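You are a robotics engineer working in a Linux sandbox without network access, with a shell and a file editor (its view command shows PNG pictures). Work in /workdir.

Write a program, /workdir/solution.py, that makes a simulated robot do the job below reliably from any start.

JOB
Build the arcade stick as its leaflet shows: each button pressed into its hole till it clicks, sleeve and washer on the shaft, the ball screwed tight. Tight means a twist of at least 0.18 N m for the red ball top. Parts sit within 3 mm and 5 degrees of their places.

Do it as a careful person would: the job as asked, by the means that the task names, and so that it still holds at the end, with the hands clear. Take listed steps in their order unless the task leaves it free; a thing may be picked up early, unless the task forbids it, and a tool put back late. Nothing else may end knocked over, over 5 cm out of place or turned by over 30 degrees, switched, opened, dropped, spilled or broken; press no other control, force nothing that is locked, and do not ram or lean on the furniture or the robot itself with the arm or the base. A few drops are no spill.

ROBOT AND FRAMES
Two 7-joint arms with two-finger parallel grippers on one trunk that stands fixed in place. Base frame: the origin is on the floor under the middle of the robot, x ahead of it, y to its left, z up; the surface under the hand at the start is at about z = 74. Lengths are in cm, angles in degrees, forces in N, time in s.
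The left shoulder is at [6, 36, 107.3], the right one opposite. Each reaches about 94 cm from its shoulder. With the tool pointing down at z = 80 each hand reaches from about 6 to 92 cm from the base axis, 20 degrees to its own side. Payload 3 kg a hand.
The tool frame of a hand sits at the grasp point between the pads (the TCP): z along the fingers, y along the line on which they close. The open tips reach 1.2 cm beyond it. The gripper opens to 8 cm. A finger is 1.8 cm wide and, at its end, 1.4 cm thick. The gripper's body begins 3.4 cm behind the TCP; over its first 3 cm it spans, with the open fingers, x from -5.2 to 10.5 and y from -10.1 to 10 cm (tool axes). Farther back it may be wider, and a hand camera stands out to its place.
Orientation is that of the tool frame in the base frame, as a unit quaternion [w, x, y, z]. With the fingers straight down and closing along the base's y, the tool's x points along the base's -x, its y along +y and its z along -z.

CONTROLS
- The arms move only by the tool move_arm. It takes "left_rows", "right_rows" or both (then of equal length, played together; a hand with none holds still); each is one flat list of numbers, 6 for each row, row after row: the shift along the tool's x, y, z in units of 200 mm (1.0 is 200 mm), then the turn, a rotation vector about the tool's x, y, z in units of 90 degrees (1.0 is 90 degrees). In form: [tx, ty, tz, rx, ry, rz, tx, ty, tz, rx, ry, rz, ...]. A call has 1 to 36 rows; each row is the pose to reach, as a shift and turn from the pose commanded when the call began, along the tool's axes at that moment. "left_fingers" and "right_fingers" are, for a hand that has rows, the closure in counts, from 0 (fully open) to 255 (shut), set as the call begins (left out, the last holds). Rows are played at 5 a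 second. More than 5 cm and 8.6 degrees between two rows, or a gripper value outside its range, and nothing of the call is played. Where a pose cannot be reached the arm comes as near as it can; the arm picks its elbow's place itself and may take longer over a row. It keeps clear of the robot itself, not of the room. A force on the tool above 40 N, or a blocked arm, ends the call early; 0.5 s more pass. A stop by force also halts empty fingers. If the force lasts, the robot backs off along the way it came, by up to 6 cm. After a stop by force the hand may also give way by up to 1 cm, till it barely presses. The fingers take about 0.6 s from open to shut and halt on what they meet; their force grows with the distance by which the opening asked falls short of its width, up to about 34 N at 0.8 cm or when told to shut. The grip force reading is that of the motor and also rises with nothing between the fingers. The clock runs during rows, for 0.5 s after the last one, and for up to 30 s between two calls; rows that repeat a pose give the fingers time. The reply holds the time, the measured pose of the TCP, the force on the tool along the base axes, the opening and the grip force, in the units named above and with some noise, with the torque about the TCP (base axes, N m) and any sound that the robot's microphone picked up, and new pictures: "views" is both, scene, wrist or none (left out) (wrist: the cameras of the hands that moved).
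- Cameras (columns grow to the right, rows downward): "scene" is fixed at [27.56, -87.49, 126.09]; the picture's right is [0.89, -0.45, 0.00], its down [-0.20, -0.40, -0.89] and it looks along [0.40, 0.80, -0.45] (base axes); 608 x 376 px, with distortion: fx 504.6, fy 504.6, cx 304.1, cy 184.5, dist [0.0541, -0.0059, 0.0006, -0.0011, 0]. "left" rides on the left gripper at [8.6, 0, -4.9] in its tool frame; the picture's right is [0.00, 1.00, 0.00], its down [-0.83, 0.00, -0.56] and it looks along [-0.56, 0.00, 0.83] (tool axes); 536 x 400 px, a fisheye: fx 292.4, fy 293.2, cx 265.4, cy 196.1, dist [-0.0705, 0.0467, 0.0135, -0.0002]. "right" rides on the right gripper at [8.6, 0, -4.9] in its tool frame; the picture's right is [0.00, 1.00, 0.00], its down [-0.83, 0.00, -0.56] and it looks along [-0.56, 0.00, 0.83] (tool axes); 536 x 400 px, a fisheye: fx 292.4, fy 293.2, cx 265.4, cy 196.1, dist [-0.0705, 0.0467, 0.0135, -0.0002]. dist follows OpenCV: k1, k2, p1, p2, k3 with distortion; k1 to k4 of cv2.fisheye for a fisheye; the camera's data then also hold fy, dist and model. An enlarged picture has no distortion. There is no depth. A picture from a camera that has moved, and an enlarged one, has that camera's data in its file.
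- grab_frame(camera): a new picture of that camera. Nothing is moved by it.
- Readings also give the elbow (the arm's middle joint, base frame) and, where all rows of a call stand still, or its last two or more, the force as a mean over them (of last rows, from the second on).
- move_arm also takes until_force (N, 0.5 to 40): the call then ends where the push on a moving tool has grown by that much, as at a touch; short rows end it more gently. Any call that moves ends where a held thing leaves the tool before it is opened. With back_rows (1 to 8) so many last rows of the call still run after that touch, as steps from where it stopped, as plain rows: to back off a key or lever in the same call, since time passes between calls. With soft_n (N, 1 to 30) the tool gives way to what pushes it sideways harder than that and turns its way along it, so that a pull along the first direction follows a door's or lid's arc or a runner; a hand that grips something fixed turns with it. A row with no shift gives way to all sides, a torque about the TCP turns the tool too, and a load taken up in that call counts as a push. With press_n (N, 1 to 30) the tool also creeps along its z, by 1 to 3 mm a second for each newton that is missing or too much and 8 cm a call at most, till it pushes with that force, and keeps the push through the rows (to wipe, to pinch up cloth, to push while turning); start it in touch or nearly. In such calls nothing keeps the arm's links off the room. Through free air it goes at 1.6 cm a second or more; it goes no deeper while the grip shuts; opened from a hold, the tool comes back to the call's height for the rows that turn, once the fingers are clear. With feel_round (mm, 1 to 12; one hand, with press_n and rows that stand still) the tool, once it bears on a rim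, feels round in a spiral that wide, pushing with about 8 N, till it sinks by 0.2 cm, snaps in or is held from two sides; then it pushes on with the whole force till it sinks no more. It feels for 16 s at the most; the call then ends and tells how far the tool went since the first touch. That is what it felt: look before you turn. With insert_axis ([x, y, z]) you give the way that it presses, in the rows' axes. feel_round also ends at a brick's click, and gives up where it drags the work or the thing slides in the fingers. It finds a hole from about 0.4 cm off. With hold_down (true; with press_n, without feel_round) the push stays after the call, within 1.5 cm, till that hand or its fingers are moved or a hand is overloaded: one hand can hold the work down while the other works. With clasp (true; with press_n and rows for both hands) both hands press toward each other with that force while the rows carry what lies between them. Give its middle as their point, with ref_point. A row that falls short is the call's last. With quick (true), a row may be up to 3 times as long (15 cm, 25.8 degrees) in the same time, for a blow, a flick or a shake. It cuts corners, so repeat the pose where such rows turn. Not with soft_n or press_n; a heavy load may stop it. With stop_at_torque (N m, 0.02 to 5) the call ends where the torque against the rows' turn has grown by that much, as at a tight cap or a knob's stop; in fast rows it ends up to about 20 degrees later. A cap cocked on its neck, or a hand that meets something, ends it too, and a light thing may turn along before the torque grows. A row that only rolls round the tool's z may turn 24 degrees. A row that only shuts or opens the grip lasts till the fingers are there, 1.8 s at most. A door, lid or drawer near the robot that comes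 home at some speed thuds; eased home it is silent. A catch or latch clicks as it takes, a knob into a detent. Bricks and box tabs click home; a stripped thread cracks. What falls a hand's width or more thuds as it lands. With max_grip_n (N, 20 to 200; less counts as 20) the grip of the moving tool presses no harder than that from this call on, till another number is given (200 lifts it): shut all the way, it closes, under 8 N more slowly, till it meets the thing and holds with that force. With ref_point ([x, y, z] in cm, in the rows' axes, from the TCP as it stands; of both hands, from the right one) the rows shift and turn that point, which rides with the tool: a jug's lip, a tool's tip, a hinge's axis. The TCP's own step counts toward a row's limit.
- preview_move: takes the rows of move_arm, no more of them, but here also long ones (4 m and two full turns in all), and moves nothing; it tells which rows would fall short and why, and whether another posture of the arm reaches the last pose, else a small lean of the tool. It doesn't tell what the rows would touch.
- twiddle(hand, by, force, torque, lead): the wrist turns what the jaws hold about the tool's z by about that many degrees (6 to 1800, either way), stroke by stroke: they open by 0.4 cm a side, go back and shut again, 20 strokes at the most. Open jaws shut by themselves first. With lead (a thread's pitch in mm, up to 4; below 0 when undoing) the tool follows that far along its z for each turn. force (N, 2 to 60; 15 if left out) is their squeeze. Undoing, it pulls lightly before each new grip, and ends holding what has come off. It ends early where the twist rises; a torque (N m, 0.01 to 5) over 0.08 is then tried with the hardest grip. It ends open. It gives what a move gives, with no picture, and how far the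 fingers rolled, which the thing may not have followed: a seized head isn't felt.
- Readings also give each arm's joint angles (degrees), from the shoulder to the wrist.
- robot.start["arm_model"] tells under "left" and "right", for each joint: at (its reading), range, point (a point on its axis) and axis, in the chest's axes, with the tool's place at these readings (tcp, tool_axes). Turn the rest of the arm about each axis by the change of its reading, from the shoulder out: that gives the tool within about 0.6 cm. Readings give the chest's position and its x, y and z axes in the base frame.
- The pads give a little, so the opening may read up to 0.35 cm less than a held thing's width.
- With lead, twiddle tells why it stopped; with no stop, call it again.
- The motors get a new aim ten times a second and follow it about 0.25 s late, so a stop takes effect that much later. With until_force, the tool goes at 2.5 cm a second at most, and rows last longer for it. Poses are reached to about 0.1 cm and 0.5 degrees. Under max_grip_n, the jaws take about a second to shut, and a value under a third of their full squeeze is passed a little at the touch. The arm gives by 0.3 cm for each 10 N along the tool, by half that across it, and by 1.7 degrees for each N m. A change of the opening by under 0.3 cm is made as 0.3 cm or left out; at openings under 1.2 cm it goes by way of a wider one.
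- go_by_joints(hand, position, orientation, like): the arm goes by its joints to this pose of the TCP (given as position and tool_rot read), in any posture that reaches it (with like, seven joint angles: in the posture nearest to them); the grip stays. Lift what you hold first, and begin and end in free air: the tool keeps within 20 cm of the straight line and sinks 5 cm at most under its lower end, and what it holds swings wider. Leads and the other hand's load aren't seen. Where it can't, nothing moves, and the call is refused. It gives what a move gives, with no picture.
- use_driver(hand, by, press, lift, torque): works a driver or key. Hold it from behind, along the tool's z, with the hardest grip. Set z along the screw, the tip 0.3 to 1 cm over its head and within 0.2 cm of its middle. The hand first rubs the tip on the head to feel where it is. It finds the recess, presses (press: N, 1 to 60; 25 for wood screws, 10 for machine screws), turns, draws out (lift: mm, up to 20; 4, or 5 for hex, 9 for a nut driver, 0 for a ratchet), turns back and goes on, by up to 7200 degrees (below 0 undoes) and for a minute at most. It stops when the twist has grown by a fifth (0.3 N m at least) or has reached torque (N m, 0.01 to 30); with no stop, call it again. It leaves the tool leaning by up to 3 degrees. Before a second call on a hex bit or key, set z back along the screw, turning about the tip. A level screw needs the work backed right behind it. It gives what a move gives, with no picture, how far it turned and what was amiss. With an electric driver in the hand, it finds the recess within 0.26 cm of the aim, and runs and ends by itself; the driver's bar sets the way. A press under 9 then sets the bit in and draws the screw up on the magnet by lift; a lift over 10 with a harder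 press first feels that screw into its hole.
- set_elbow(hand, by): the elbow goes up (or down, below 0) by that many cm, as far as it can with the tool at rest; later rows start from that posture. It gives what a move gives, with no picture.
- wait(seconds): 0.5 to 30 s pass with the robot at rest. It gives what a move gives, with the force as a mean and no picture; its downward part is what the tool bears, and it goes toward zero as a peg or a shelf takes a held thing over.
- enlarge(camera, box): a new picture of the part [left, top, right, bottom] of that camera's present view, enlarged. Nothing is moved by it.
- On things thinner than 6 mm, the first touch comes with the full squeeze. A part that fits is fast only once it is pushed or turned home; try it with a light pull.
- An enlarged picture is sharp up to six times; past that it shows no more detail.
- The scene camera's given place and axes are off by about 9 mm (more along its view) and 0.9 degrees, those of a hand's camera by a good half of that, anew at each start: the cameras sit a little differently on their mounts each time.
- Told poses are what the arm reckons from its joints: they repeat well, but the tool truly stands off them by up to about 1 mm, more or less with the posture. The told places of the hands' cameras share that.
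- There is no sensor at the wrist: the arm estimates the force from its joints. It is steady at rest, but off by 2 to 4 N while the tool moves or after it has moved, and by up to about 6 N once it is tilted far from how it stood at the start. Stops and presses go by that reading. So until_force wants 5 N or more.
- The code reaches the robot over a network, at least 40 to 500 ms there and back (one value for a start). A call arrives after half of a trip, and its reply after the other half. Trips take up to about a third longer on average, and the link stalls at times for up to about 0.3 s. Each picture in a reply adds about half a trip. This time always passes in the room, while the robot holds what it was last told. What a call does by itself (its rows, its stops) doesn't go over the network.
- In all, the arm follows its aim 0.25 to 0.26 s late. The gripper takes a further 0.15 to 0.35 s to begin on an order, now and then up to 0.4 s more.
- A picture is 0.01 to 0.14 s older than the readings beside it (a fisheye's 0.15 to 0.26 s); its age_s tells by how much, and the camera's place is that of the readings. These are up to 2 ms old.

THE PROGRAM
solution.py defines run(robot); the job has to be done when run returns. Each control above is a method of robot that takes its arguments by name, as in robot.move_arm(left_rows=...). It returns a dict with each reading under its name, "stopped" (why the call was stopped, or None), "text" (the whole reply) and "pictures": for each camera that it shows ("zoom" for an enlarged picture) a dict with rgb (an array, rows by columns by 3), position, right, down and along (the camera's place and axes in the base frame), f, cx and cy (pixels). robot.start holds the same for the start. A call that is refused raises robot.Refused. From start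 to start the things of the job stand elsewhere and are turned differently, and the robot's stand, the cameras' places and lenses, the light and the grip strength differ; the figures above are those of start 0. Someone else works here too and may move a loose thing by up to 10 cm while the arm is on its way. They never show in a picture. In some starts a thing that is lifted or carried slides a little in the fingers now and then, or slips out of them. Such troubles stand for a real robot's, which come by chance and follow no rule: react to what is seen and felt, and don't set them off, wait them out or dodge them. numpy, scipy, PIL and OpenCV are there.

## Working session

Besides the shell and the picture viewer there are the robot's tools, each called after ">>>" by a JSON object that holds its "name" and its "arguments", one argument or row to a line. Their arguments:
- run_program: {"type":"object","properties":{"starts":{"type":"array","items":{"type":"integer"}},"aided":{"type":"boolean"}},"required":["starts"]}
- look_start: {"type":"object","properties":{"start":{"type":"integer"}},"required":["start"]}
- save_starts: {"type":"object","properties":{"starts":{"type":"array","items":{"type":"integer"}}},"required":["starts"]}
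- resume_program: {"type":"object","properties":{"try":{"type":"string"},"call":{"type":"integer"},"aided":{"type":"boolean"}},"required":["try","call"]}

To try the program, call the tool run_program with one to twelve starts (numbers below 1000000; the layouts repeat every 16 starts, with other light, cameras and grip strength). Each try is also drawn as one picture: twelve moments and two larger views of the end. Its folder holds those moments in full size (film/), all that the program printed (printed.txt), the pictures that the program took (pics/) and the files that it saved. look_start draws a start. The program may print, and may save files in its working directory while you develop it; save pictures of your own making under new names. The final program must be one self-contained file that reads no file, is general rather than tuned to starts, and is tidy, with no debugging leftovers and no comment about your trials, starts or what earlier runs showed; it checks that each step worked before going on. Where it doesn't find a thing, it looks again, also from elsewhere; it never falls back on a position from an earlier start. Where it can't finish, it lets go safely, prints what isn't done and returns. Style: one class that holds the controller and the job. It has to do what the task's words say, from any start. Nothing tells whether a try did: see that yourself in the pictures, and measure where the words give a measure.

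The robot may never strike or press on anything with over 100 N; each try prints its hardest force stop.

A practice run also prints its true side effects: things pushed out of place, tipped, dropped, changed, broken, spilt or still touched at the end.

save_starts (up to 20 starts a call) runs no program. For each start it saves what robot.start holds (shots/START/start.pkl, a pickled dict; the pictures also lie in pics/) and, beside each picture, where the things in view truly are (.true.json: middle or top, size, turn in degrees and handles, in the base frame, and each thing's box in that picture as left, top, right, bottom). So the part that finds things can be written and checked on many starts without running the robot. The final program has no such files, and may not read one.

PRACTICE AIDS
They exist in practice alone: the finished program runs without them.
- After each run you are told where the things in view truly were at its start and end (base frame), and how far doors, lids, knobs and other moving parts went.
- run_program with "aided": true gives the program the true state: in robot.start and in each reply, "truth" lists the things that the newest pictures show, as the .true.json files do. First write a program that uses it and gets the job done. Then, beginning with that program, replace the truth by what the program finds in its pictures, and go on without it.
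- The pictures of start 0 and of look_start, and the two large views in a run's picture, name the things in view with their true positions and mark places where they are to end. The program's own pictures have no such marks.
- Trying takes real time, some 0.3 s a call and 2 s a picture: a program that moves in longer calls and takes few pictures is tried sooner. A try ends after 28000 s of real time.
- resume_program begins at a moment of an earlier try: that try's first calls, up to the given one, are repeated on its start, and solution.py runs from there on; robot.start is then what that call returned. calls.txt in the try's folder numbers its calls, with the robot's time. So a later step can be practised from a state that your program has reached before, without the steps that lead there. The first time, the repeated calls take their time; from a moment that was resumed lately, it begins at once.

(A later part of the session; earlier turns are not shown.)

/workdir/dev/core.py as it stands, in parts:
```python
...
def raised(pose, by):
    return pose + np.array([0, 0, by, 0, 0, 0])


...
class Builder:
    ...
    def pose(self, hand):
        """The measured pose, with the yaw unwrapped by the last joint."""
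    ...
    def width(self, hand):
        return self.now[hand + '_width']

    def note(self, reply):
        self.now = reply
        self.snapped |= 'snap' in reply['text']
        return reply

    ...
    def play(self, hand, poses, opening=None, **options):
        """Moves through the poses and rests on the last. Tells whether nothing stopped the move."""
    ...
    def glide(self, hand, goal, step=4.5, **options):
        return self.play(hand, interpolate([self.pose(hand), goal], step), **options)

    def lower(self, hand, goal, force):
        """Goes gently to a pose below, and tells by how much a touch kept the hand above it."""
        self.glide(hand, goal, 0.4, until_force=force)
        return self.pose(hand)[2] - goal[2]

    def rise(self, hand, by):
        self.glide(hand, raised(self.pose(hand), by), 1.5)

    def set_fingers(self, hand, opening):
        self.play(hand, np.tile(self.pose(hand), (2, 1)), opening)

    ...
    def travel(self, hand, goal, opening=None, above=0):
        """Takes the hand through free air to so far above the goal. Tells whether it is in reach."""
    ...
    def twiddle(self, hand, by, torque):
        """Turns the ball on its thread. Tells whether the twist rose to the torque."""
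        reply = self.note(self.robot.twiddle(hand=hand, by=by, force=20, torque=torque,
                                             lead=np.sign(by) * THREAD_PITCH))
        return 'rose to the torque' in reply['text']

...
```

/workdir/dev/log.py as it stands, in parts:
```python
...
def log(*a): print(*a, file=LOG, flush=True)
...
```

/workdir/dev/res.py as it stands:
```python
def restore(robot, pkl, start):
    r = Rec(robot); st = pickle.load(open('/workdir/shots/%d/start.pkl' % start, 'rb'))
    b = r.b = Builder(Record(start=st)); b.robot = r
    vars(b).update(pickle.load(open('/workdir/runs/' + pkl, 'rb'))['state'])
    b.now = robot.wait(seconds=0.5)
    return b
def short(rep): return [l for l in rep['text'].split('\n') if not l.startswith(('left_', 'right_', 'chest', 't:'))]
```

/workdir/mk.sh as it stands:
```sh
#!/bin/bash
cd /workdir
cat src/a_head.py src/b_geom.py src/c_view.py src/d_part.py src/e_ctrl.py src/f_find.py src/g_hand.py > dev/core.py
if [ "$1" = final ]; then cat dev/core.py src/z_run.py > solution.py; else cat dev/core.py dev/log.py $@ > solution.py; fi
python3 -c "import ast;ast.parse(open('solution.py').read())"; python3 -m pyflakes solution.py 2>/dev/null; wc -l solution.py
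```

```bash
cd /workdir && cat src/g_hand.py src/z_run.py; cat dev/log.py dev/res.py
```

```text
    # ------------------------------------------------------------ planning

    def mount_poses(self, name, centre, pitch, roll=0.0):
        """Poses that set a part in its place, given its middle in the tool frame, and their costs."""
        heights = np.array(SHAPES[PARTS[name][0]].let_go)
        yaw, height = combinations(YAWS, heights)
        points = on_frame(self.case, PARTS[name][2]) + height[:, None] * Z
        cost = 4 * (height - heights[0]) / (np.ptp(heights) + 0.2) + (pitch / 22) ** 2
        return poses_with(points, centre, yaw, pitch, roll), cost

    def cost_of_mounting(self, hand, thing):
        """For each of PITCHES, the cost of setting the part in its place with a usual grip."""
        shape, costs = SHAPES[thing.kind], []
        for pitch in PITCHES:
            axis = tool_axes(np.array([0, 0, 0, 0, pitch, 0])).T @ Z
            poses, cost = self.mount_poses(thing.name, 0.5 * Z - shape.grip * axis, pitch)
            fits = abs(pitch) <= shape.lean
            costs.append(self.choose(hand, poses, cost, 2 * shape.radius + 0.6, spare=thing)[1] if fits else np.inf)
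        return np.minimum(costs, 99)

    def grasps(self, thing):
        """The ways to take a part: pose, opening, cost, and the pitch at which it would be upright."""
        shape, axis = SHAPES[thing.kind], thing.axis
        slant = np.hypot(*axis[:2])
        yaws = YAWS if slant < 0.12 else heading_of(axis) + np.arange(-360, 361, 90)
        yaw, pitch, across, depth, room, end = combinations(
            yaws[np.abs(yaws) < 225], PITCHES, shape.across, shape.depths, (0.7, 1.3),
            (1, -1) if thing.kind == 'sleeve' and slant > 0.7 else (1,))
        ahead = np.stack([np.cos(np.radians(yaw)), np.sin(np.radians(yaw))], axis=1) @ axis[:2]
        upright = wrap(pitch - np.degrees(np.arctan2(end * ahead, end * axis[2])))
        by_ends = (slant >= 0.12) & (np.abs(ahead) < 0.5 * slant)
        station = np.where(by_ends, 0, end * (-0.6 if axis[2] < -0.5 else shape.grip))
        in_tool = np.stack([across, 0 * across, depth], axis=1)
        poses = poses_with(thing.centre + station[:, None] * axis, in_tool, yaw, pitch)
        cost = 1.5 * np.abs(across) + 5 * (depth - shape.depths[0]) ** 2 + 1.2 * (1.3 - room) + (pitch / 40) ** 2
        if thing.kind in HOLE_RADIUS and axis[2] < -0.5:
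            flange = in_tool + (shape.grip + 0.6) * axis @ tool_axes(poses)
            cost[(np.abs(flange[:, 0]) < 1.2) & (flange[:, 2] < 1.5)] = np.inf
        if slant < 0.95 or thing.kind == 'ball':
            cost[by_ends] = np.inf
        size = 2 * np.where(by_ends, height_over_floor(thing.kind, slant) + 0.1, shape.radius)
        return Record(poses=poses, opening=size + room, cost=cost, upright=np.where(by_ends, 999, upright),
                      size=size, axes=end[:, None] * axis)

    def plan_grasp(self, thing, hands):
        """The best grasp, with what has to follow it: setting the part in place, or down for a new grip."""
        ways, best = self.grasps(thing), Record(cost=np.inf)
        left_over = np.abs(ways.upright - np.clip(ways.upright, -28, 48))
        set_down = np.interp(left_over, (0, 15, 30, 95, 115, 180, 181), (14, 16, 30, 33, 45, 50, 40))
        for hand in hands:
            mount = np.pad(self.cost_of_mounting(hand, thing), 1, constant_values=99)
            mount = mount[np.searchsorted(np.append(PITCHES - 2.5, PITCHES[-1] + 2.5), ways.upright)]
            cost = ways.cost + np.minimum(mount, set_down) + (hand != self.active)
            index, lowest = self.choose(hand, ways.poses, cost, ways.opening, spare=thing)
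            if lowest < best.cost:
                best = Record(hand=hand, cost=lowest, pose=ways.poses[index], opening=ways.opening[index],
                              size=ways.size[index], axis=ways.axes[index])
        if best.cost == np.inf:
            raise RuntimeError('there is no room to take it')
        return best

    def plan_mount(self):
        """The best pose that sets the held part in its place, or None."""
        held = self.held
        x, y, z = DOWN @ held.axis
        pitch, roll = np.degrees(np.arctan2(-x, np.hypot(y, z))), np.degrees(np.arctan2(y, z))
        if abs(pitch) > SHAPES[held.kind].lean + 4 or abs(roll) > 20 or not held.sure:
            return None
        if held.kind == 'ball':
            if np.hypot(pitch, roll) > 5:
                return None
            pitch = roll = 0
        poses, cost = self.mount_poses(held.name, held.centre, pitch, roll)
        cost += 0.5 * (np.abs(poses[:, 3] - self.pose(held.hand)[3]) > 5)
        index, lowest = self.choose(held.hand, poses, cost, self.width(held.hand) + 0.8, spare=held)
        return poses[index] if lowest < np.inf else None

    def plan_set_down(self):
        """The best pose that sets the held part on the free table, as nearly upright as can be."""
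        held = self.held
        y, yaw, pitch = combinations(np.arange(-24, 25, 4), YAWS[::2] + 10, PITCHES)
        spots = on_frame(self.board, np.stack([0 * y + FREE_STRIP, y], axis=1))
        poses = poses_with(spots, held.centre, yaw, pitch)
        axes = tool_axes(poses) @ held.axis
        poses[:, 2] += TABLE - self.board[2] + height_over_floor(held.kind, axes[:, 2])
        cost = angle_between(axes, Z) / 4 + ((pitch - 10) / 30) ** 2 + 3 * np.abs(axes[:, 0]) + np.abs(spots[:, 1]) / 12
        for thing in self.loose.values():
            cost += 20 * np.exp(-(np.linalg.norm(spots - thing.centre, axis=1) / 6) ** 2)
        index, lowest = self.choose(held.hand, poses, cost, self.width(held.hand) + 1.2, spare=held)
        if lowest == np.inf:
            raise RuntimeError('there is no room to set it down')
        return poses[index]

    def plan_press(self, hand, thing):
        """The best pose with the shut fingers on the cap of a seated button, and its cost."""
        yaw, pitch = combinations(YAWS, np.arange(-25, 31, 5))
        edge = -0.9 * np.clip(pitch / 15, -1, 1)
        poses = poses_with(on_frame(self.case, (*PARTS[thing.name][2], CAP_HEIGHT)),
                           np.stack([edge, 0 * edge, 1.2 + 0 * edge], axis=1), yaw, pitch)
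        index, lowest = self.choose(hand, raised(poses, -0.4), (pitch / 12) ** 2, 0, spare=thing)
        return poses[index], lowest

    def hand_for_seat(self, thing):
        return min(SIDE, key=lambda hand: self.plan_press(hand, thing)[1] + 3 * (hand != self.active))

    # ------------------------------------------------------------ handling

    def approach(self, hand, plan, above, opening=None):
        """Travels to above the pose that plan() gives, and plans anew where the arm can't get there."""
        self.use(hand)
        for _ in range(5):
            pose = plan()
            if pose is None or self.travel(hand, pose, opening, above):
                return pose
        raise RuntimeError('the %s hand finds no way there' % hand)

    def pick(self, hand, thing):
        for _ in range(5):
            grasp = self.plan_grasp(thing, [hand])
            if self.travel(hand, grasp.pose, grasp.opening, 3.2):
                break
        else:
            raise RuntimeError('the %s hand finds no way to it' % hand)
        if self.lower(hand, grasp.pose, 8) > 0.3:
            raise RuntimeError('the fingers met something on their way down')
        self.set_fingers(hand, 0)
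        if not 0.6 * grasp.size < self.width(hand) < grasp.size + 0.3:
            self.set_fingers(hand, grasp.opening)
            raise RuntimeError('the fingers missed it')
        pose = self.pose(hand)
        axes = tool_axes(pose)
        self.held = Record(name=thing.name, kind=thing.kind, hand=hand, sure=True, width=self.width(hand),
                           centre=(thing.centre - pose[:3]) @ axes * (1, 0, 1), axis=grasp.axis @ axes)
        del self.loose[thing.name]
        self.ball_righted = False
        self.rise(hand, 3)
        self.check_grip()

    def check_grip(self):
        """Notices when the part has left the fingers."""
        if self.held and self.width(self.held.hand) < 0.5 * self.held.width:
            self.last_seen[self.held.name] = self.below(self.pose(self.held.hand)[:3])
            self.held = None
            raise RuntimeError('it slipped out of the fingers')

    def below(self, point):
        return np.append(point[:2], self.floors(point)[0] + 1.3)

    def look_at_held(self):
        """Measures how the part sits in the fingers."""
        self.check_grip()
        held = self.held
        pose = self.pose(held.hand)
        axes = tool_axes(pose)
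        centre = pose[:3] + axes @ held.centre
        view = self.close_up(held.hand, centre, 3.2)
        view.screens = self.finger_screens(held.hand)
        patch = make_patch(view, centre)
        steady = Record(centre=centre, axis=axes @ held.axis, frame=axes, plane=axes[:, 0], doubt=0,
                        leeway=np.array([0.2, 0.15, 0.5, 0.3, 0.3, 0.3]))
        turned = [Record(centre=centre, axis=axes @ turn(Y, angle) @ held.axis, frame=axes, plane=axes[:, 0],
                         leeway=np.array([0.5, 0.15, 0.5, 3, 15, 3]), doubt=4 + abs(angle) / 10)
                  for angle in (0, -15, 15, -30, 30, -50, 50) if held.kind != 'ball']
        fit = max((best_fit(view, patch, held.kind, guesses, 1.2) for guesses in ([steady], turned)),
                  key=lambda fit: fit.score)
        held.sure &= fit.share > 0.4
        if held.sure:
            held.centre, held.axis = (fit.centre - pose[:3]) @ axes, fit.axis @ axes

    def release(self):
        """Counts the held part as a loose one again, and returns it."""
        held, self.held = self.held, None
        pose = self.pose(held.hand)
        axes = tool_axes(pose)
        thing = Record(name=held.name, kind=held.kind, centre=pose[:3] + axes @ held.centre,
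                       axis=axes @ held.axis)
        self.loose[held.name], self.last_seen[held.name] = thing, thing.centre
        return thing

    def draw_off(self, hand, room):
        self.set_fingers(hand, self.width(hand) + room)
        self.rise(hand, 3.5)

    def set_down(self):
        hand = self.held.hand
        self.approach(hand, self.plan_set_down, 2)
        self.look_at_held()
        pose = self.approach(hand, self.plan_set_down, 1)
        self.lower(hand, raised(pose, -0.05 if self.held.sure else -0.6), 6)
        self.check_grip()
        sure, thing = self.held.sure, self.release()
        self.draw_off(hand, 1.2)
        tilt = angle_between(thing.axis, Z)
        if thing.kind == 'ball':
            self.ball_righted = sure and tilt < 12
        else:
            tilt = 0 if tilt < 30 or not SHAPES[thing.kind].lying else SHAPES[thing.kind].lying[0]
            thing.axis = turn(Z, heading_of(thing.axis)) @ turn(Y, tilt) @ Z

    def mount(self):
        """Sets the held part into its hole or on the shaft. Tells whether the grip allows that."""
        held, hand = self.held, self.held.hand
        shape = SHAPES[held.kind]
        entry = (0 if held.kind in HOLE_RADIUS else SHAFT_HEIGHT) + shape.half

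        def hovering(pose, by):
            centre = pose[:3] + tool_axes(pose) @ held.centre
            return raised(pose, self.case[2] + entry + by - centre[2])

        if self.approach(hand, self.plan_mount, 9) is None:
            return False
        self.check_grip()
        self.track_case(hand)
        for look in (True, False):
            pose = self.plan_mount()
            if pose is None:
                return False
            if not self.travel(hand, pose, None, hovering(pose, 1.0 if look else 0.5)[2] - pose[2]):
                raise RuntimeError('the arm does not reach its place')
            if look:
                self.look_at_held()
        self.lower(hand, pose, 15 if held.kind in HOLE_RADIUS else 7)
        self.check_grip()
        if hovering(self.pose(hand), 0)[2] - self.pose(hand)[2] < shape.taken:
            raise RuntimeError('it does not go in')
        return True

    def press(self, hand, thing):
        """Presses a button that sits in its hole till it clicks."""
        pose = self.approach(hand, lambda: self.plan_press(hand, thing)[0], 1.6, 0)
        for depth in (0.85, 1.25):
            if not self.snapped:
                self.lower(hand, raised(pose, -depth), 30)
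        self.rise(hand, 4)
        if not self.snapped:
            raise RuntimeError('it does not click')

    def twiddle(self, hand, by, torque):
        """Turns the ball on its thread. Tells whether the twist rose to the torque."""
        reply = self.note(self.robot.twiddle(hand=hand, by=by, force=20, torque=torque,
                                             lead=np.sign(by) * THREAD_PITCH))
        return 'rose to the torque' in reply['text']

    def screw(self, hand):
        """Turns the ball, which sits on the shaft between the fingers, till it is tight."""
        self.tight = any(self.twiddle(hand, 1080, TIGHTENING) for _ in range(4))
        self.set_fingers(hand, 5)
        self.rise(hand, 4)

    # ------------------------------------------------------------ the job

    def advance(self, name):
        """Takes the next step with this part. Tells whether the part is then in place for good."""
        if not self.held:
            hand, thing = self.inspect(name)
            if self.in_place(thing):
                return self.secure(hand, thing)
            self.pick(hand, self.look_for_bore(hand, thing) if name == 'ball' else thing)
        self.snapped = self.tight = False
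        if name == 'ball' and SHOW: self.show_bore()
        if not self.mount():
            self.set_down()
            return False
        hand = self.held.hand
        thing = self.release()
        thing.centre, thing.axis = self.seat(name), Z
        if name == 'ball':
            self.screw(hand)
        else:
            self.draw_off(hand, 0.8)
        return False

    def secure(self, hand, thing):
        """Sends a part home that sits in its place. Tells whether it is home."""
        if thing.kind in HOLE_RADIUS:
            self.press(hand, thing)
        elif thing.kind == 'ball' and not self.tight:
            raise RuntimeError('todo')
        return True

    def fit(self, name):
        for _ in range(12):
            try:
                if self.advance(name):
                    self.loose.pop(name, None)
                    return self.fitted.append(name)
            except (RuntimeError, self.robot.Refused) as trouble:
                print('%s: %s' % (name, trouble))
                self.back_off()
        raise RuntimeError('the %s could not be fitted' % name)

    def back_off(self):
        if self.pose(self.active)[2] < PLATE + 10:
            self.rise(self.active, 4)
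        try:
            self.check_grip()
        except RuntimeError as trouble:
            print(trouble)

    def prepare(self):
        """Finds the case, sets up both cameras, and finds the leaflet and the parts."""
        self.find_case()
        views = []
        for hand in ('right', 'left'):
            self.calibrate(hand)
            self.look_at(hand, on_frame(self.board, (13, 8 * SIDE[hand])), 27, 78)
            views.append(self.wide(hand))
        self.measure_leaflet(views)
        self.search(list(PARTS))

    def build(self):
        try:
            self.prepare()
            for name in PARTS:
                self.fit(name)
        except (RuntimeError, self.robot.Refused) as trouble:
            print('Stopped: %s.' % trouble)
        if self.held:
            self.set_down()
        self.park(self.active)
        missing = [name for name in PARTS if name not in self.fitted]
        print('Not done: %s.' % ', '.join(missing) if missing else 'The arcade stick is built.')


def run(robot):
    Builder(robot).build()
import pickle, time, traceback
np.set_printoptions(precision=2, suppress=True, linewidth=220)
LOG = open('log.txt', 'w')
def log(*a): print(*a, file=LOG, flush=True)
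TN = {'sleeve': 'shaft sleeve', 'washer': 'red dust washer', 'ball': 'red ball top'}
def tname(n): return TN.get(n, n.replace(' button', ' arcade button'))
class Rec:
    def __init__(s, robot):
        s.r = robot; s.start = robot.start; s.Refused = robot.Refused; s.tag = ''; s.n = 0; s.b = None; s.truth = {}; s.calls = 0
        s.upd(robot.start)
    def upd(s, rep):
        for t in rep.get('truth') or []: s.truth[t['name']] = t
    def __getattr__(s, k):
        f = getattr(s.r, k)
        def call(**kw):
            rep = f(**kw); s.upd(rep); s.calls += 1
            if k == 'preview_move' and 'every row' not in rep['text']: log('   preview:', rep['text'][:160])
            if k == 'move_arm' and (rep['stopped'] or 'heard' in rep['text']):
                h = 'left' if 'left_rows' in kw else 'right'
                log('   #%d' % s.calls, 'stopped:', rep['stopped'], [l for l in rep['text'].split('\n') if 'heard' in l], np.array(rep[h + '_position']), np.array(rep[h + '_contact_force']), rep[h + '_width'])
            if k == "twiddle": log("   #%d twiddle" % s.calls, [l for l in rep["text"].split(chr(10)) if ": [" not in l and not l.endswith("0")][:3], np.array(rep[kw["hand"] + "_position"]), np.array(rep[kw["hand"] + "_torque"]))
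            if k in ('grab_frame', 'enlarge'):
                h = kw['camera']; b = s.b
                state = {k: v for k, v in vars(b).items() if k not in ('robot', 'now', 'mount', 'cameras')}
                pickle.dump(dict(pic=rep['pictures'][h if k == 'grab_frame' else 'zoom'], truth=rep.get('truth'), hand=h, tag=s.tag, args=getattr(s, 'args', None),
                                 now={k: v for k, v in b.now.items() if k not in ('pictures', 'truth')}, state=state),
                            open('p%03d_%s_%s.pkl' % (s.n, s.tag, 'w' if k == 'grab_frame' else 'z'), 'wb')); s.n += 1
            return rep
        return call
def terr(r, name, c, axis):
    t = r.truth.get(tname(name))
    return '' if not t else 'ERR %s tilt %.0f/%.0f' % (c - t['centre'], angle_between(axis, Z), t['tilt'])
def wrapm(name, after=None):
    f = getattr(Builder, name)
    def g(self, *a, **k):
        r = self.robot; old = r.tag; r.tag = name; r.args = [x for x in a if isinstance(x, (str, np.ndarray))]
        try: out = f(self, *a, **k)
        except Exception as e:
            log('%.0f #%d %s raised %r' % (self.now['t'], r.calls, name, e)); raise
        finally: r.tag = old
        log('%.0f #%d p%d %s' % (self.now['t'], r.calls, r.n - 1, name), after(self, out, *a) if after else '')
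        return out
    setattr(Builder, name, g)
def a_id(b, o, hand, point, colour):
    return '%s none at %s' % (colour, point) if o is None else '%s %s share %.2f score %.0f tilt %.0f hd %.0f %s' % (o.name, o.centre, o.share, o.score, angle_between(o.axis, Z), heading_of(o.axis), terr(b.robot, o.name, o.centre, o.axis))
def a_held(b, o):
    h = b.held; p = b.pose(h.hand); A = tool_axes(p); t = b.robot.truth.get(tname(h.name))
    return '%s sure %s c %s a %s w %.2f %s' % (h.name, h.sure, h.centre, h.axis, b.width(h.hand), terr(b.robot, h.name, p[:3] + A @ h.centre, A @ h.axis))
def a_case(b, o, *a):
    t = b.robot.truth.get('arcade stick case'); return '%s %s' % (b.case, '' if not t else 'ERR %s' % (b.case[:2] - t['centre'][:2]))
for n, a in [('identify', a_id), ('look_at_held', a_held), ('track_case', a_case), ('calibrate', a_case), ('scan', lambda b, o, h: '%s %d' % (h, len(b.loose))),
             ('measure_leaflet', lambda b, o, v: b.leaflet), ('pick', lambda b, o, h, t: '%s %s %s' % (h, b.pose(h), a_held(b, o))),
             ('lower', lambda b, o, h, g, f: '%s goal %s short %.2f F %s' % (h, g, o, np.array(b.now[h + '_contact_force']))),
             ('mount', lambda b, o: o), ('set_down', None), ('press', None), ('fit', lambda b, o, n: '======= %s cpu %.0f' % (n, time.process_time()))]:
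    if hasattr(Builder, n): wrapm(n, a)
def run(robot):
    r = Rec(robot); b = r.b = Builder(r)
    try: b.build()
    except Exception: print(traceback.format_exc()[-900:])
    print('t %.0f cpu %.0f' % (b.now['t'], time.process_time()))
SHOW = 0
for n, a in [('show_bore', a_held), ('screw', lambda b, o, h: b.tight)]: wrapm(n, a)
def restore(robot, pkl, start):
    r = Rec(robot); st = pickle.load(open('/workdir/shots/%d/start.pkl' % start, 'rb'))
    b = r.b = Builder(Record(start=st)); b.robot = r
    vars(b).update(pickle.load(open('/workdir/runs/' + pkl, 'rb'))['state'])
    b.now = robot.wait(seconds=0.5)
    return b
def short(rep): return [l for l in rep['text'].split('\n') if not l.startswith(('left_', 'right_', 'chest', 't:'))]
```

```bash
cd /workdir && cat dev/x.py; ls runs; nproc; tail -n 32 runs/014_start22/log.txt | cut -c1-220
```

```text
def run(robot):
    b = restore(robot, '014_start22/p098_identify_z.pkl', 22); h = 'left'
    def ball():
        t = [t for t in robot.grab_frame(camera=h)['truth'] if 'ball' in t['name']][0]; return t['centre'], t['tilt']
    def tw(by, tq):
        rep = b.note(robot.twiddle(hand=h, by=by, force=20, torque=tq, lead=float(np.sign(by)))); print('tw', by, tq, short(rep), b.pose(h), b.width(h), ball()); return rep
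    g = np.array([65.78, 14.22, 84.95, 0, 0, 0]); b.loose = {}
    b.travel(h, g, 5, 4); b.lower(h, g, 8)
    for _ in range(4):
        tw(-1080, 0.6)
        if b.width(h) < 3.6: break
    b.rise(h, 1); print(ball())
    for tilt, off in ((8, 0), (0, 0.3), (15, 0)):
        p = b.pose(h); p[:2] = g[:2]; p[3:] = 0; b.glide(h, p); b.lower(h, raised(p, -2.5), 7); p = b.pose(h); print('contact', p, ball())
        if tilt:
            b.set_fingers(h, 4.2); c = np.array(ball()[0]) - (0, 0, .12)
            b.glide(h, poses_with(c, (0, 0, .5), 0., tilt)[0]); b.set_fingers(h, 0)
        b.rise(h, 1); p = b.pose(h); p[:2] = g[:2] + (off, 0); p[3:] = 0; b.glide(h, p); print('hover', ball())
        b.lower(h, raised(p, -2.5), 7); print('TEST', tilt, off, b.pose(h), ball())
        tw(720, 0.25)
        for _ in range(2):
            tw(-1080, 0.6)
            if b.width(h) < 3.6: break
        b.rise(h, 1)
    p = b.pose(h); p[:2] = g[:2]; p[3:] = 0; b.glide(h, p); b.lower(h, raised(p, -2.5), 7)
    for _ in range(4):
        if tw(1080, 0.25)['stopped']: break
    for tq in (0.35, 0.5, 0.8): tw(200, tq)
002_start3
003_start1
004_start3
005_start1
006_start1
009_start3
010_start3
011_start8
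012_start18
012_start35
012_start44
012_start57
012_start61
012_start74
013_start6
014_start19
014_start2
014_start22
014_start24
015_start22
2
448 #323 p82 scan left 2
448 #324 p83 identify washer [66.52 34.14 76.47] share 0.88 score 66 tilt 0 hd -9 ERR [ 0.02  0.14 -0.03] tilt 0/0
454 #327 p83 lower left goal [ 66.52  34.14  77.07 -50.     0.     0.  ] short -0.06 F [ 0.6  0.4 -0.3]
457 #329 p83 pick left [ 66.51  34.12  80.01 -49.8   -0.1    0.05] washer sure True c [0.01 0.   0.55] a [-0.01  0.   -1.  ] w 3.61 ERR [-0.1   0.03 -0.14] tilt 0/3
460 #332 p84 track_case [66.96  6.14 80.07 -0.2 ] ERR [-0.04  0.14]
463 #335 p85 look_at_held washer sure True c [0.03 0.09 0.47] a [ 0.   -0.04 -1.  ] w 3.64 ERR [ 0.04  0.13 -0.04] tilt 2/3
468 #338 p85 lower left goal [ 65.75  14.27  81.95 -50.     0.25  -2.06] short 0.03 F [-0.5 -0.6  0. ]
468 #338 p85 mount True
474 #343 p86 scan left 2
474 #344 p87 identify washer [65.81 14.26 80.2 ] share 0.84 score 61 tilt 0 hd 91 ERR [ 0.01  0.16 -0.1 ] tilt 0/0
474 #344 p87 fit ======= washer cpu 47
478 #347 p88 scan left 1
478 #348 p89 identify ball [59.03 34.11 76.75] share 0.97 score 36 tilt 0 hd 0 ERR [ 0.03  0.11 -0.15] tilt 0/0
481 #351 p90 identify ball [59.02 34.16 76.76] share 0.95 score 34 tilt 0 hd 0 ERR [ 0.02  0.16 -0.14] tilt 0/0
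485 #354 p91 identify ball [59.   34.09 76.75] share 0.95 score 34 tilt 0 hd 0 ERR [ 0.    0.09 -0.15] tilt 0/0
493 #357 p92 identify ball [58.94 34.12 76.75] share 0.92 score 33 tilt 0 hd 0 ERR [-0.06  0.12 -0.15] tilt 0/0
496 #360 p93 identify ball [58.94 34.14 76.76] share 0.94 score 34 tilt 0 hd 0 ERR [-0.06  0.14 -0.14] tilt 0/0
502 #363 p93 lower left goal [58.94 34.14 77.26 60.    0.    0.  ] short -0.02 F [0.4 0.7 1.5]
505 #365 p93 pick left [58.93 34.13 80.22 59.84  0.06 -0.1 ] ball sure True c [-0.03 -0.    0.49] a [ 0. -0. -1.] w 3.28 ERR [ 0.04  0.05 -0.07] tilt 0/0
514 #370 p94 show_bore ball sure True c [-0.03 -0.    0.49] a [-0.01 -0.   -1.  ] w 3.28 ERR [-0.02 -0.07 -0.08] tilt 61/60
523 #375 p95 track_case [67.    6.14 80.09 -0.09] ERR [0.   0.14]
525 #378 p96 look_at_held ball sure True c [-0.07  0.1   0.57] a [-0.01 -0.   -1.  ] w 3.28 ERR [ 0.02  0.23 -0.19] tilt 1/0
   #381 stopped: stopped in row 5 (left hand): the force on the tool changed by as much as was asked; the commanded pose now lies on the row's line, as far along as the tool got [] [65.85 14.28 85.55] [0.2 0.6 2.2] 3.28
529 #381 p96 lower left goal [65.84 14.22 85.16 50.    0.    0.  ] short 0.39 F [0.2 0.6 2.2]
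529 #381 p96 mount True
   #382 twiddle t: 595.0 | left_position: [65.83, 14.25, 85.31] | left_tool_rot: [-0.009, 0.909, 0.417, -0.004] | left_contact_force: [0.8, -0.3, 0.1] | left_mean force: [0.78, -0.35, 0.04] | left_torque: [0.08, 0.02, 0.
   #383 twiddle t: 662.6 | left_position: [65.76, 14.18, 84.94] | left_tool_rot: [-0.007, 0.859, -0.511, -0.004] | left_contact_force: [0.9, -0.2, 0.5] | left_mean force: [0.85, -0.34, 0.49] | left_torque: [0.04, 0.12, 0
   #384 twiddle t: 688.0 | left_position: [65.72, 14.21, 84.93] | left_tool_rot: [-0.009, 0.764, 0.645, 0.002] | left_contact_force: [0.7, -0.2, -0.3] | left_mean force: [0.78, -0.15, -0.4] | left_torque: [-0.06, 0.02, 0
691 #386 p96 screw True
693 #389 p97 scan left 1
693 #390 p98 identify ball [65.76 14.32 84.37] share 0.93 score 33 tilt 0 hd 0 ERR [-0.04  0.02 -0.23] tilt 0/0
693 #390 p98 fit ======= ball cpu 49
```

```bash
cd /workdir && ls runs/015*; cat runs/015*/log.txt | cut -c1-260 | head -60
```

```text
calls.txt
film
film.png
log.txt
pics
printed.txt
solution.py
702 #3 p-1 lower left goal [65.78 14.22 84.95  0.    0.    0.  ] short 0.06 F [0.5 0.1 0.4]
   #6 stopped: stopped in row 5 (left hand): the force on the tool changed by as much as was asked; the commanded pose now lies on the row's line, as far along as the tool got [] [65.74 14.2  86.05] [ 0.8 -1.9  0. ] 3.28
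903 #6 p-1 lower left goal [65.78 14.22 84.75  0.    0.    0.  ] short 1.30 F [ 0.8 -1.9  0. ]
   #12 stopped: stopped in row 3 (left hand): the force on the tool changed by as much as was asked; the commanded pose now lies on the row's line, as far along as the tool got [] [65.86 14.28 86.06] [ 0.3 -1.2 -0.8] 3.25
912 #12 p-1 lower left goal [65.78 14.22 84.13  0.    0.    0.  ] short 1.93 F [ 0.3 -1.2 -0.8]
   #15 stopped: stopped in row 6 (left hand): the force on the tool changed by as much as was asked; the commanded pose now lies on the row's line, as far along as the tool got [] [65.82 14.21 86.43] [0.2 0.4 0.4] 3.25
987 #15 p-1 lower left goal [65.78 14.22 85.09  0.    0.    0.  ] short 1.34 F [0.2 0.4 0.4]
   #18 stopped: stopped in row 5 (left hand): the force on the tool changed by as much as was asked; the commanded pose now lies on the row's line, as far along as the tool got [] [66.17 14.19 86.44] [ 0.2 -0.2  0.1] 3.25
991 #18 p-1 lower left goal [66.08 14.22 84.92  0.    0.    0.  ] short 1.52 F [ 0.2 -0.2  0.1]
   #21 stopped: stopped in row 8 (left hand): the force on the tool changed by as much as was asked; the commanded pose now lies on the row's line, as far along as the tool got [] [65.75 14.27 85.13] [-0.2 -0.1  0.6] 0.0
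1023 #21 p-1 lower left goal [65.78 14.22 84.66  0.    0.    0.  ] short 0.47 F [-0.2 -0.1  0.6]
   #23 stopped: stopped in row 4 (left hand): the force on the tool passed its limit at 40 N (the readings are from after the stop); the commanded pose is now the measured one [] [72.83 17.39 81.47] [-3.2 -0.1  3.8] 4.21
   #27 stopped: stopped in row 4 (left hand): the force on the tool changed by as much as was asked; the commanded pose now lies on the row's line, as far along as the tool got [] [66.17 14.39 82.22] [ 3.  -0.8 -1. ] 0.0
1033 #27 p-1 lower left goal [65.78 14.22 80.01  0.    0.    0.  ] short 2.21 F [ 3.  -0.8 -1. ]
   #30 stopped: stopped in row 3 (left hand): the force on the tool changed by as much as was asked; the commanded pose now lies on the row's line, as far along as the tool got [] [66.12 14.3  83.06] [ 1.  -0.8 -1.2] 0.0
1041 #30 p-1 lower left goal [65.78 14.22 80.7   0.    0.    0.  ] short 2.36 F [ 1.  -0.8 -1.2]
```

```bash
cd /workdir && cat > dev/x.py <<'EOF'
def run(robot):
    b = restore(robot, '014_start22/p098_identify_z.pkl', 22); h = 'left'
    def ball():
        t = [t for t in robot.grab_frame(camera=h)['truth'] if 'ball' in t['name']][0]; return t['centre'], t['tilt']
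    def tw(by, tq):
        rep = b.note(robot.twiddle(hand=h, by=by, force=20, torque=tq, lead=float(np.sign(by)))); log('tw', by, tq, short(rep), b.pose(h), b.width(h), ball()); return rep
    def F(): return np.array(b.now[h + '_contact_force'])
    g = np.array([65.78, 14.22, 84.95, 0, 0, 0]); b.loose = {}
    b.travel(h, g, 5, 4); b.lower(h, g, 8)
    def undo():
        for _ in range(4):
            tw(-1080, 0.6)
            if b.width(h) < 3.6: break
        b.rise(h, 1); log('off', b.pose(h), ball())
    undo()
    z = b.pose(h)[2]
    def over(off, yaw=0):
        p = np.array([g[0] + off[0], g[1] + off[1], z, yaw, 0, 0]); b.glide(h, p); return p
    for off in [(0, 0), (.1, 0), (.2, 0), (.3, 0), (.45, 0), (.7, 0), (-.2, 0), (-.35, 0), (0, .2), (0, .35), (0, -.2), (0, -.35)]:
        p = over(off); b.lower(h, raised(p, -2.5), 6); log('OFF', off, b.pose(h), F(), ball()); b.rise(h, 1)
    def held_turn(by):
        p = b.pose(h); q = p + (0, 0, 0, by, 0, 0)
        b.play(h, np.linspace(p, q, int(abs(by) / 15) + 2)[1:], press_n=5); log('turned', short(b.now), b.pose(h), F(), ball())
        p = b.pose(h); b.glide(h, raised(p, 0.8), 0.2, until_force=8); log('pull', b.pose(h)[2] - p[2], short(b.now), F(), ball())
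        return b.pose(h)[2] - p[2] < 0.6
    for off in [(.2, 0), (.3, 0), (.45, 0)]:
        p = over(off, 90); b.lower(h, raised(p, -2.5), 6); log('HELD TURN', off, b.pose(h))
        if held_turn(-180): undo()
    for off in [(.35, 0), (0, .45)]:
        p = over(off, 90); b.lower(h, raised(p, -2.5), 6); log('FEEL', off, b.pose(h))
        b.play(h, np.tile(b.pose(h), (2, 1)), press_n=8, feel_round=5); log('felt', short(b.now), b.pose(h), F(), ball())
        if held_turn(-180): undo()
    p = over((0, 0), 90); b.lower(h, raised(p, -2.5), 6)
    if held_turn(-180):
        for _ in range(4):
            if tw(1080, 0.25)['stopped']: break
        for tq in (0.35, 0.5, 0.8): tw(200, tq)
EOF
./mk.sh dev/res.py dev/x.py
```

```text
1610 solution.py
```

>>> {"name": "resume_program", "arguments": {
  "try": "runs/014_start22",
  "call": 388,
  "aided": true
}}

```text
start 22: the program ran to its end; ended at 1141 s after 130 calls; force stops 0; side effects: none; picture: runs/016_start22/film.png
truly, at the start (base frame, cm): shaft sleeve middle [77.7, 31.9, 76.6], turned -123.0 degrees; red dust washer middle [66.5, 34.0, 76.5], turned -90.0 degrees; red arcade button middle [69.0, -28.7, 75.3], turned -76.0 degrees; yellow arcade button middle [59.2, -31.5, 75.3], turned 58.0 degrees; green arcade button middle [56.8, -21.3, 76.5], turned -173.0 degrees; blue arcade button middle [80.1, -15.4, 75.3], turned -30.0 degrees; orange arcade button middle [51.5, -24.6, 75.3], turned -70.0 degrees; purple arcade button middle [59.3, -12.6, 76.5], turned 83.0 degrees; white arcade button middle [51.0, 29.6, 75.3], turned 103.0 degrees; black arcade button middle [81.0, 37.9, 75.3], turned 149.0 degrees; red ball top middle [59.0, 34.0, 76.9], turned -170.0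 degrees; arcade stick case middle [67.0, 6.0, 79.5], turned -90.0 degrees; arcade stick board middle [67.0, 6.0, 75.4], turned -90.0 degrees
truly, at the end (base frame, cm): shaft sleeve middle [65.4, 14.3, 81.6], turned -129.0 degrees; red dust washer middle [65.4, 14.2, 80.3], turned -89.0 degrees; red arcade button middle [67.2, 5.0, 79.7], turned -75.0 degrees; green arcade button middle [68.4, -3.6, 79.7], turned 89.0 degrees; blue arcade button middle [62.4, 5.5, 79.7], turned -29.0 degrees; orange arcade button middle [63.8, 1.3, 79.7], turned -107.0 degrees; purple arcade button middle [63.5, -3.1, 79.7], turned 135.0 degrees; white arcade button middle [73.6, 2.3, 79.7], turned 105.0 degrees; black arcade button middle [73.7, -2.2, 79.7], turned 89.0 degrees; red ball top middle [65.4, 31.6, 76.9], turned 68.0 degrees; arcade stick case middle [66.7, 6.2, 79.5], turned -89.0 degrees; arcade stick board middle [67.0, 6.0, 75.4], turned -90.0 degrees; arcade stick leaflet middle [94.2, 8.9, 87.3], turned -88.0 degrees
```

```bash
cd /workdir && grep -v "stopped: stopped in row\| lower left\|twiddle \[" runs/016_start22/log.txt | sed 's/the commanded pose now lies.*got//; s/the force on the tool changed by as much as was asked/FORCE/' | cut -c1-420
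```

```text
tw -1080 0.6 ['fingers rolled: -830.0', 'strokes: 6'] [ 65.72  14.28  85.14 110.68   0.1    0.35] 5.17 ([65.7, 14.3, 84.8], 0)
tw -1080 0.6 ['fingers rolled: -720.0', 'strokes: 5'] [ 65.71  14.34  85.4  111.1   -0.23  -0.54] 5.07 ([65.7, 14.3, 85.0], 0)
tw -1080 0.6 ['fingers rolled: -720.0', 'strokes: 5'] [ 65.63  14.34  85.68 111.35   0.22   0.12] 5.07 ([65.7, 14.3, 85.2], 0)
tw -1080 0.6 ['fingers rolled: -360.0', 'strokes: 3', 'stopped: it has come off its thread and is still held'] [ 65.66  14.28  86.19 111.44   0.41  -0.  ] 3.3 ([65.7, 14.3, 85.7], 1)
off [ 65.68  14.32  87.23 111.44   0.35  -0.1 ] ([65.7, 14.4, 86.7], 1)
OFF (0, 0) [65.87 14.22 85.81  0.23 -0.23 -0.12] [ 0.8 -0.6 -0.1] ([66.0, 14.2, 85.6], 1)
OFF (0.1, 0) [65.89 14.21 85.78 -0.23  0.    0.  ] [0.2 0.4 0.3] ([66.0, 14.2, 85.5], 2)
OFF (0.2, 0) [66.   14.21 85.79  0.34  0.    0.  ] [0.4 0.  0.4] ([66.1, 14.2, 85.5], 2)
OFF (0.3, 0) [66.14 14.19 85.77 -0.   -0.11  0.  ] [ 0.  -1.3 -0.4] ([66.2, 14.2, 85.5], 2)
OFF (0.45, 0) [66.23 14.26 85.8  -0.   -0.11  0.  ] [ 0.5 -0.2 -0.7] ([66.3, 14.2, 85.6], 1)
OFF (0.7, 0) [66.58 14.2  85.69  0.   -0.23  0.  ] [ 1.5 -0.4  1. ] ([66.7, 14.2, 85.4], 1)
OFF (-0.2, 0) [65.59 14.31 85.41 -0.   -0.11  0.11] [-0.1  1.1 -4.3] ([65.7, 14.3, 85.2], 0)
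OFF (-0.35, 0) [65.53 14.31 85.42 -0.   -0.23  0.11] [ 3.1  0.  -2.9] ([65.6, 14.3, 85.2], 0)
OFF (0, 0.2) [65.75 14.4  85.75 -0.   -0.23  0.11] [ 0.1 -0.3 -0.2] ([65.9, 14.4, 85.5], 0)
OFF (0, 0.35) [65.79 14.57 85.8  -0.   -0.23  0.11] [-0.1  0.4 -0.4] ([65.9, 14.6, 85.6], 0)
OFF (0, -0.2) [65.83 14.03 85.8   0.11  0.   -0.23] [0.8 0.2 0.5] ([66.0, 14.0, 85.6], 1)
OFF (0, -0.35) [65.8  13.86 85.79  0.11 -0.23  0.11] [ 1.2  0.  -0.6] ([65.9, 13.9, 85.6], 1)
HELD TURN (0.2, 0) [65.95 14.15 85.78 90.   -0.08  0.08]
turned ["left joints allow a turn about the tool's z of: [170.0, -220.0]"] [ 65.97  14.13  85.74 -89.84  -0.32   0.32] [ 0.7 -1.2  3.8] ([66.0, 14.0, 85.5], 1)
pull 0.5799999999999983 ["left joints allow a turn about the tool's z of: [170.0, -220.0]"] [ 1.4 -0.8 -1. ] ([66.0, 14.1, 86.1], 1)
tw -1080 0.6 ['fingers rolled: -200.0', 'strokes: 2', 'stopped: it has come off its thread and is still held'] [ 65.98  14.17  86.8  110.27   0.28  -0.2 ] 3.28 ([65.9, 14.2, 86.6], 2)
off [ 65.96  14.17  87.85 110.27   0.35  -0.1 ] ([66.0, 14.2, 87.6], 2)
HELD TURN (0.3, 0) [66.11 14.2  85.77 90.16  0.16 -0.16]
turned ["left joints allow a turn about the tool's z of: [170.0, -220.0]"] [ 66.1   14.15  85.73 -90.16   0.41  -0.08] [ 0.8 -1.6  4.6] ([66.1, 14.0, 85.5], 2)
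pull 0.47999999999998977 ["left joints allow a turn about the tool's z of: [170.0, -220.0]"] [ 0.5 -0.5 -2. ] ([66.1, 14.1, 86.0], 2)
tw -1080 0.6 ['fingers rolled: -200.0', 'strokes: 2', 'stopped: it has come off its thread and is still held'] [ 65.98  14.24  86.83 109.95  -0.72   0.37] 3.28 ([66.0, 14.3, 86.6], 1)
off [ 66.03  14.27  87.83 109.95  -0.72   0.37] ([66.0, 14.3, 87.6], 1)
HELD TURN (0.45, 0) [66.29 14.23 85.77 90.08 -0.08 -0.24]
turned ["left joints allow a turn about the tool's z of: [170.0, -220.0]"] [ 66.22  14.14  85.74 -90.16  -0.08  -0.57] [ 0.1 -1.1  5. ] ([66.3, 14.0, 85.5], 1)
pull 0.46999999999999886 ["left joints allow a turn about the tool's z of: [170.0, -220.0]"] [-0.3  0.3 -1.7] ([66.3, 14.2, 86.0], 1)
tw -1080 0.6 ['fingers rolled: -200.0', 'strokes: 2', 'stopped: it has come off its thread and is still held'] [ 66.31  14.21  86.75 109.95   0.09   0.92] 3.28 ([66.3, 14.3, 86.5], 2)
off [ 66.27  14.22  87.77 109.95   0.09   0.92] ([66.3, 14.3, 87.5], 2)
FEEL (0.35, 0) [66.16 14.28 85.76 90.08  0.08 -0.08]
felt ["left joints allow a turn about the tool's z of: [350.0, -40.0]", 'the left tool went since the first touch: [0.98, -0.53, -0.66]', 'stopped in row 4 (left hand): it sank and bears again, or is held from two sides; the commanded pose is now the measured one'] [67.14 13.7  85.1  89.03 -0.32  0.33] [ 0.9 -0.3  1.3] ([67.2, 13.8, 84.9], 1)
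turned ["left joints allow a turn about the tool's z of: [170.0, -220.0]"] [ 67.03  13.23  84.69 -91.46  -0.73   0.25] [-0.5 -8.9  3.9] ([67.0, 13.1, 84.5], 1)
pull 0.12000000000000455 ["left joints allow a turn about the tool's z of: [170.0, -220.0]", "stopped in row 4 (left hand): FORCE; "] [ 1.6 -0.1  0.9] ([67.0, 13.2, 84.6], 1)
tw -1080 0.6 ['fingers rolled: -200.0', 'strokes: 2', 'stopped: it has come off its thread and is still held'] [ 67.32  15.9   85.34 108.39   0.43   0.4 ] 3.28 ([67.3, 16.0, 85.1], 2)
off [ 67.3   15.91  86.32 108.39   0.43   0.4 ] ([67.3, 16.0, 86.1], 2)
FEEL (0, 0.45) [65.89 14.67 85.77 89.84  0.08  0.08]
felt ["left joints allow a turn about the tool's z of: [350.0, -40.0]", 'the left tool went since the first touch: [0.41, 0.97, -0.68]', 'stopped in row 4 (left hand): it sank and bears again, or is held from two sides; the commanded pose is now the measured one'] [66.3  15.62 85.08 90.16  0.08 -0.24] [ 1.1 -0.3 -1.4] ([66.3, 15.7, 84.9], 2)
turned ["left joints allow a turn about the tool's z of: [170.0, -220.0]"] [ 66.78  15.46  84.99 -89.6   -0.16   0.49] [11.4 -3.   5.3] ([66.8, 14.5, 85.0], 26)
pull 0.3500000000000085 ["left joints allow a turn about the tool's z of: [170.0, -220.0]"] [4.5 0.5 0.7] ([66.4, 14.6, 85.3], 26)
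tw -1080 0.6 ['fingers rolled: -200.0', 'strokes: 2', 'stopped: it has come off its thread and is still held'] [ 66.35  14.83  85.5  110.11  -0.16  -0.03] 3.28 ([66.1, 15.7, 85.5], 26)
off [ 66.34  14.84  86.46 110.11  -0.16  -0.03] ([66.1, 15.7, 86.5], 26)
turned ["left joints allow a turn about the tool's z of: [170.0, -220.0]"] [ 65.77  13.78  84.91 -90.73  -0.73   0.25] [ 1.7 -7.3  4.4] ([65.8, 12.9, 84.9], 27)
pull 0.5100000000000051 ["left joints allow a turn about the tool's z of: [170.0, -220.0]"] [ 0.2 -1.  -1.6] ([65.8, 13.3, 85.4], 27)
tw 1080 0.25 ['fingers rolled: 150.0', 'strokes: 2', 'stopped: the grip shut on nothing'] [ 65.68  14.28  85.25 -60.    -0.76  -0.62] 0.0 ([65.4, 31.6, 76.9], 154)
tw 200 0.35 ['fingers rolled: 0.0', 'strokes: 0', 'stopped: the jaws are shut, and hold nothing'] [ 65.68  14.28  85.25 -60.    -0.76  -0.62] 0.0 ([65.4, 31.6, 76.9], 154)
tw 200 0.5 ['fingers rolled: 0.0', 'strokes: 0', 'stopped: the jaws are shut, and hold nothing'] [ 65.68  14.28  85.25 -60.    -0.76  -0.62] 0.0 ([65.4, 31.6, 76.9], 154)
tw 200 0.8 ['fingers rolled: 0.0', 'strokes: 0', 'stopped: the jaws are shut, and hold nothing'] [ 65.68  14.28  85.26 -60.    -0.76  -0.62] 0.0 ([65.4, 31.6, 76.9], 154)
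```

```bash
cd /workdir && cat > dev/x.py <<'EOF'
def run(robot):
    b = restore(robot, '014_start22/p098_identify_z.pkl', 22); h = 'left'
    def ball():
        t = [t for t in robot.grab_frame(camera=h)['truth'] if 'ball' in t['name']][0]; return t['centre'], t['tilt']
    def tw(by, tq):
        rep = b.note(robot.twiddle(hand=h, by=by, force=20, torque=tq, lead=float(np.sign(by)))); log('tw', by, tq, short(rep), b.pose(h), b.width(h), ball()); return rep
    def F(): return np.array(b.now[h + '_contact_force'])
    g = np.array([65.78, 14.22, 84.95, 0, 0, 0]); b.loose = {}
    b.travel(h, g, 5, 4); b.lower(h, g, 8)
    def undo():
        for _ in range(5):
            tw(-1080, 0.6)
            if b.width(h) < 3.6: break
        b.set_fingers(h, 0); b.rise(h, 1); log('off', b.pose(h), ball())
    undo()
    g[:2] = 65.62, 14.3
    def over(off, yaw=0, pitch=0):
        p = np.array([g[0] + off[0], g[1] + off[1], 86.6, yaw, pitch, 0]); b.glide(h, p); return p
    def touch(p): b.glide(h, raised(p, -1.6), 0.2, until_force=6)
    for off in [(.5, 0), (0, 0), (.08, 0), (.16, 0), (.24, 0), (-.08, 0), (-.16, 0), (-.24, 0), (0, .1), (0, .2), (0, .3), (0, -.1), (0, -.2), (0, -.3)]:
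        touch(over(off, 90)); log('OFF', off, b.pose(h), F(), ball()); b.rise(h, 0.6)
    def held_turn(by):
        p = b.pose(h); q = p + (0, 0, 0, by, 0, 0)
        b.play(h, np.linspace(p, q, int(abs(by) / 15) + 2)[1:], press_n=4); log('turned', b.pose(h), F(), ball())
        p = b.pose(h); ok = not b.glide(h, raised(p, 0.9), 0.1, until_force=9); log('pull', ok, b.pose(h)[2] - p[2], F(), ball())
        return ok
    for off, by in [((0, 0), -180), ((0, 0), -90), ((.4, 0), -180)]:
        touch(over(off, 90)); log('HELD TURN', off, b.pose(h))
        if held_turn(by): undo()
    for pitch in (15,):
        p = over((0, 0), 0, pitch); p[0] += 1.9 * np.sin(np.radians(pitch)); b.glide(h, p); touch(p); log('TILT', pitch, b.pose(h), ball())
        b.rise(h, 1)
    touch(over((0, 0), 90))
    if held_turn(-180):
        for _ in range(4):
            if tw(1080, 0.25)['stopped']: break
        for tq in (0.25, 0.35, 0.5, 0.8): tw(200, tq)
EOF
./mk.sh dev/res.py dev/x.py
```

```text
1610 solution.py
```

>>> {"name": "resume_program", "arguments": {
  "try": "runs/014_start22",
  "call": 388,
  "aided": true
}}

```text
start 22: the program ran to its end; ended at 1240 s after 112 calls; force stops 0; side effects: none; picture: runs/017_start22/film.png
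truly, at the start (base frame, cm): shaft sleeve middle [77.7, 31.9, 76.6], turned -123.0 degrees; red dust washer middle [66.5, 34.0, 76.5], turned -90.0 degrees; red arcade button middle [69.0, -28.7, 75.3], turned -76.0 degrees; yellow arcade button middle [59.2, -31.5, 75.3], turned 58.0 degrees; green arcade button middle [56.8, -21.3, 76.5], turned -173.0 degrees; blue arcade button middle [80.1, -15.4, 75.3], turned -30.0 degrees; orange arcade button middle [51.5, -24.6, 75.3], turned -70.0 degrees; purple arcade button middle [59.3, -12.6, 76.5], turned 83.0 degrees; white arcade button middle [51.0, 29.6, 75.3], turned 103.0 degrees; black arcade button middle [81.0, 37.9, 75.3], turned 149.0 degrees; red ball top middle [59.0, 34.0, 76.9], turned -170.0 degrees; arcade stick case middle [67.0, 6.0, 79.5], turned -90.0 degrees; arcade stick board middle [67.0, 6.0, 75.4], turned -90.0 degrees
truly, at the end (base frame, cm): shaft sleeve middle [65.2, 14.6, 81.6], turned -126.0 degrees; red dust washer middle [65.2, 14.5, 80.3], turned -89.0 degrees; red arcade button middle [67.0, 5.2, 79.7], turned -75.0 degrees; yellow arcade button middle [68.5, 1.1, 79.7], turned 121.0 degrees; green arcade button middle [68.3, -3.3, 79.7], turned 89.0 degrees; blue arcade button middle [62.2, 5.7, 79.7], turned -29.0 degrees; orange arcade button middle [63.7, 1.5, 79.7], turned -107.0 degrees; purple arcade button middle [63.5, -2.9, 79.7], turned 136.0 degrees; white arcade button middle [73.5, 2.6, 79.7], turned 105.0 degrees; black arcade button middle [73.6, -1.9, 79.7], turned 89.0 degrees; red ball top middle [65.2, 14.6, 84.6], turned 94.0 degrees; arcade stick case middle [66.6, 6.4, 79.5], turned -88.0 degrees; arcade stick board middle [67.0, 6.0, 75.4], turned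 -90.0 degrees; arcade stick leaflet middle [94.2, 8.9, 87.3], turned -88.0 degrees
```

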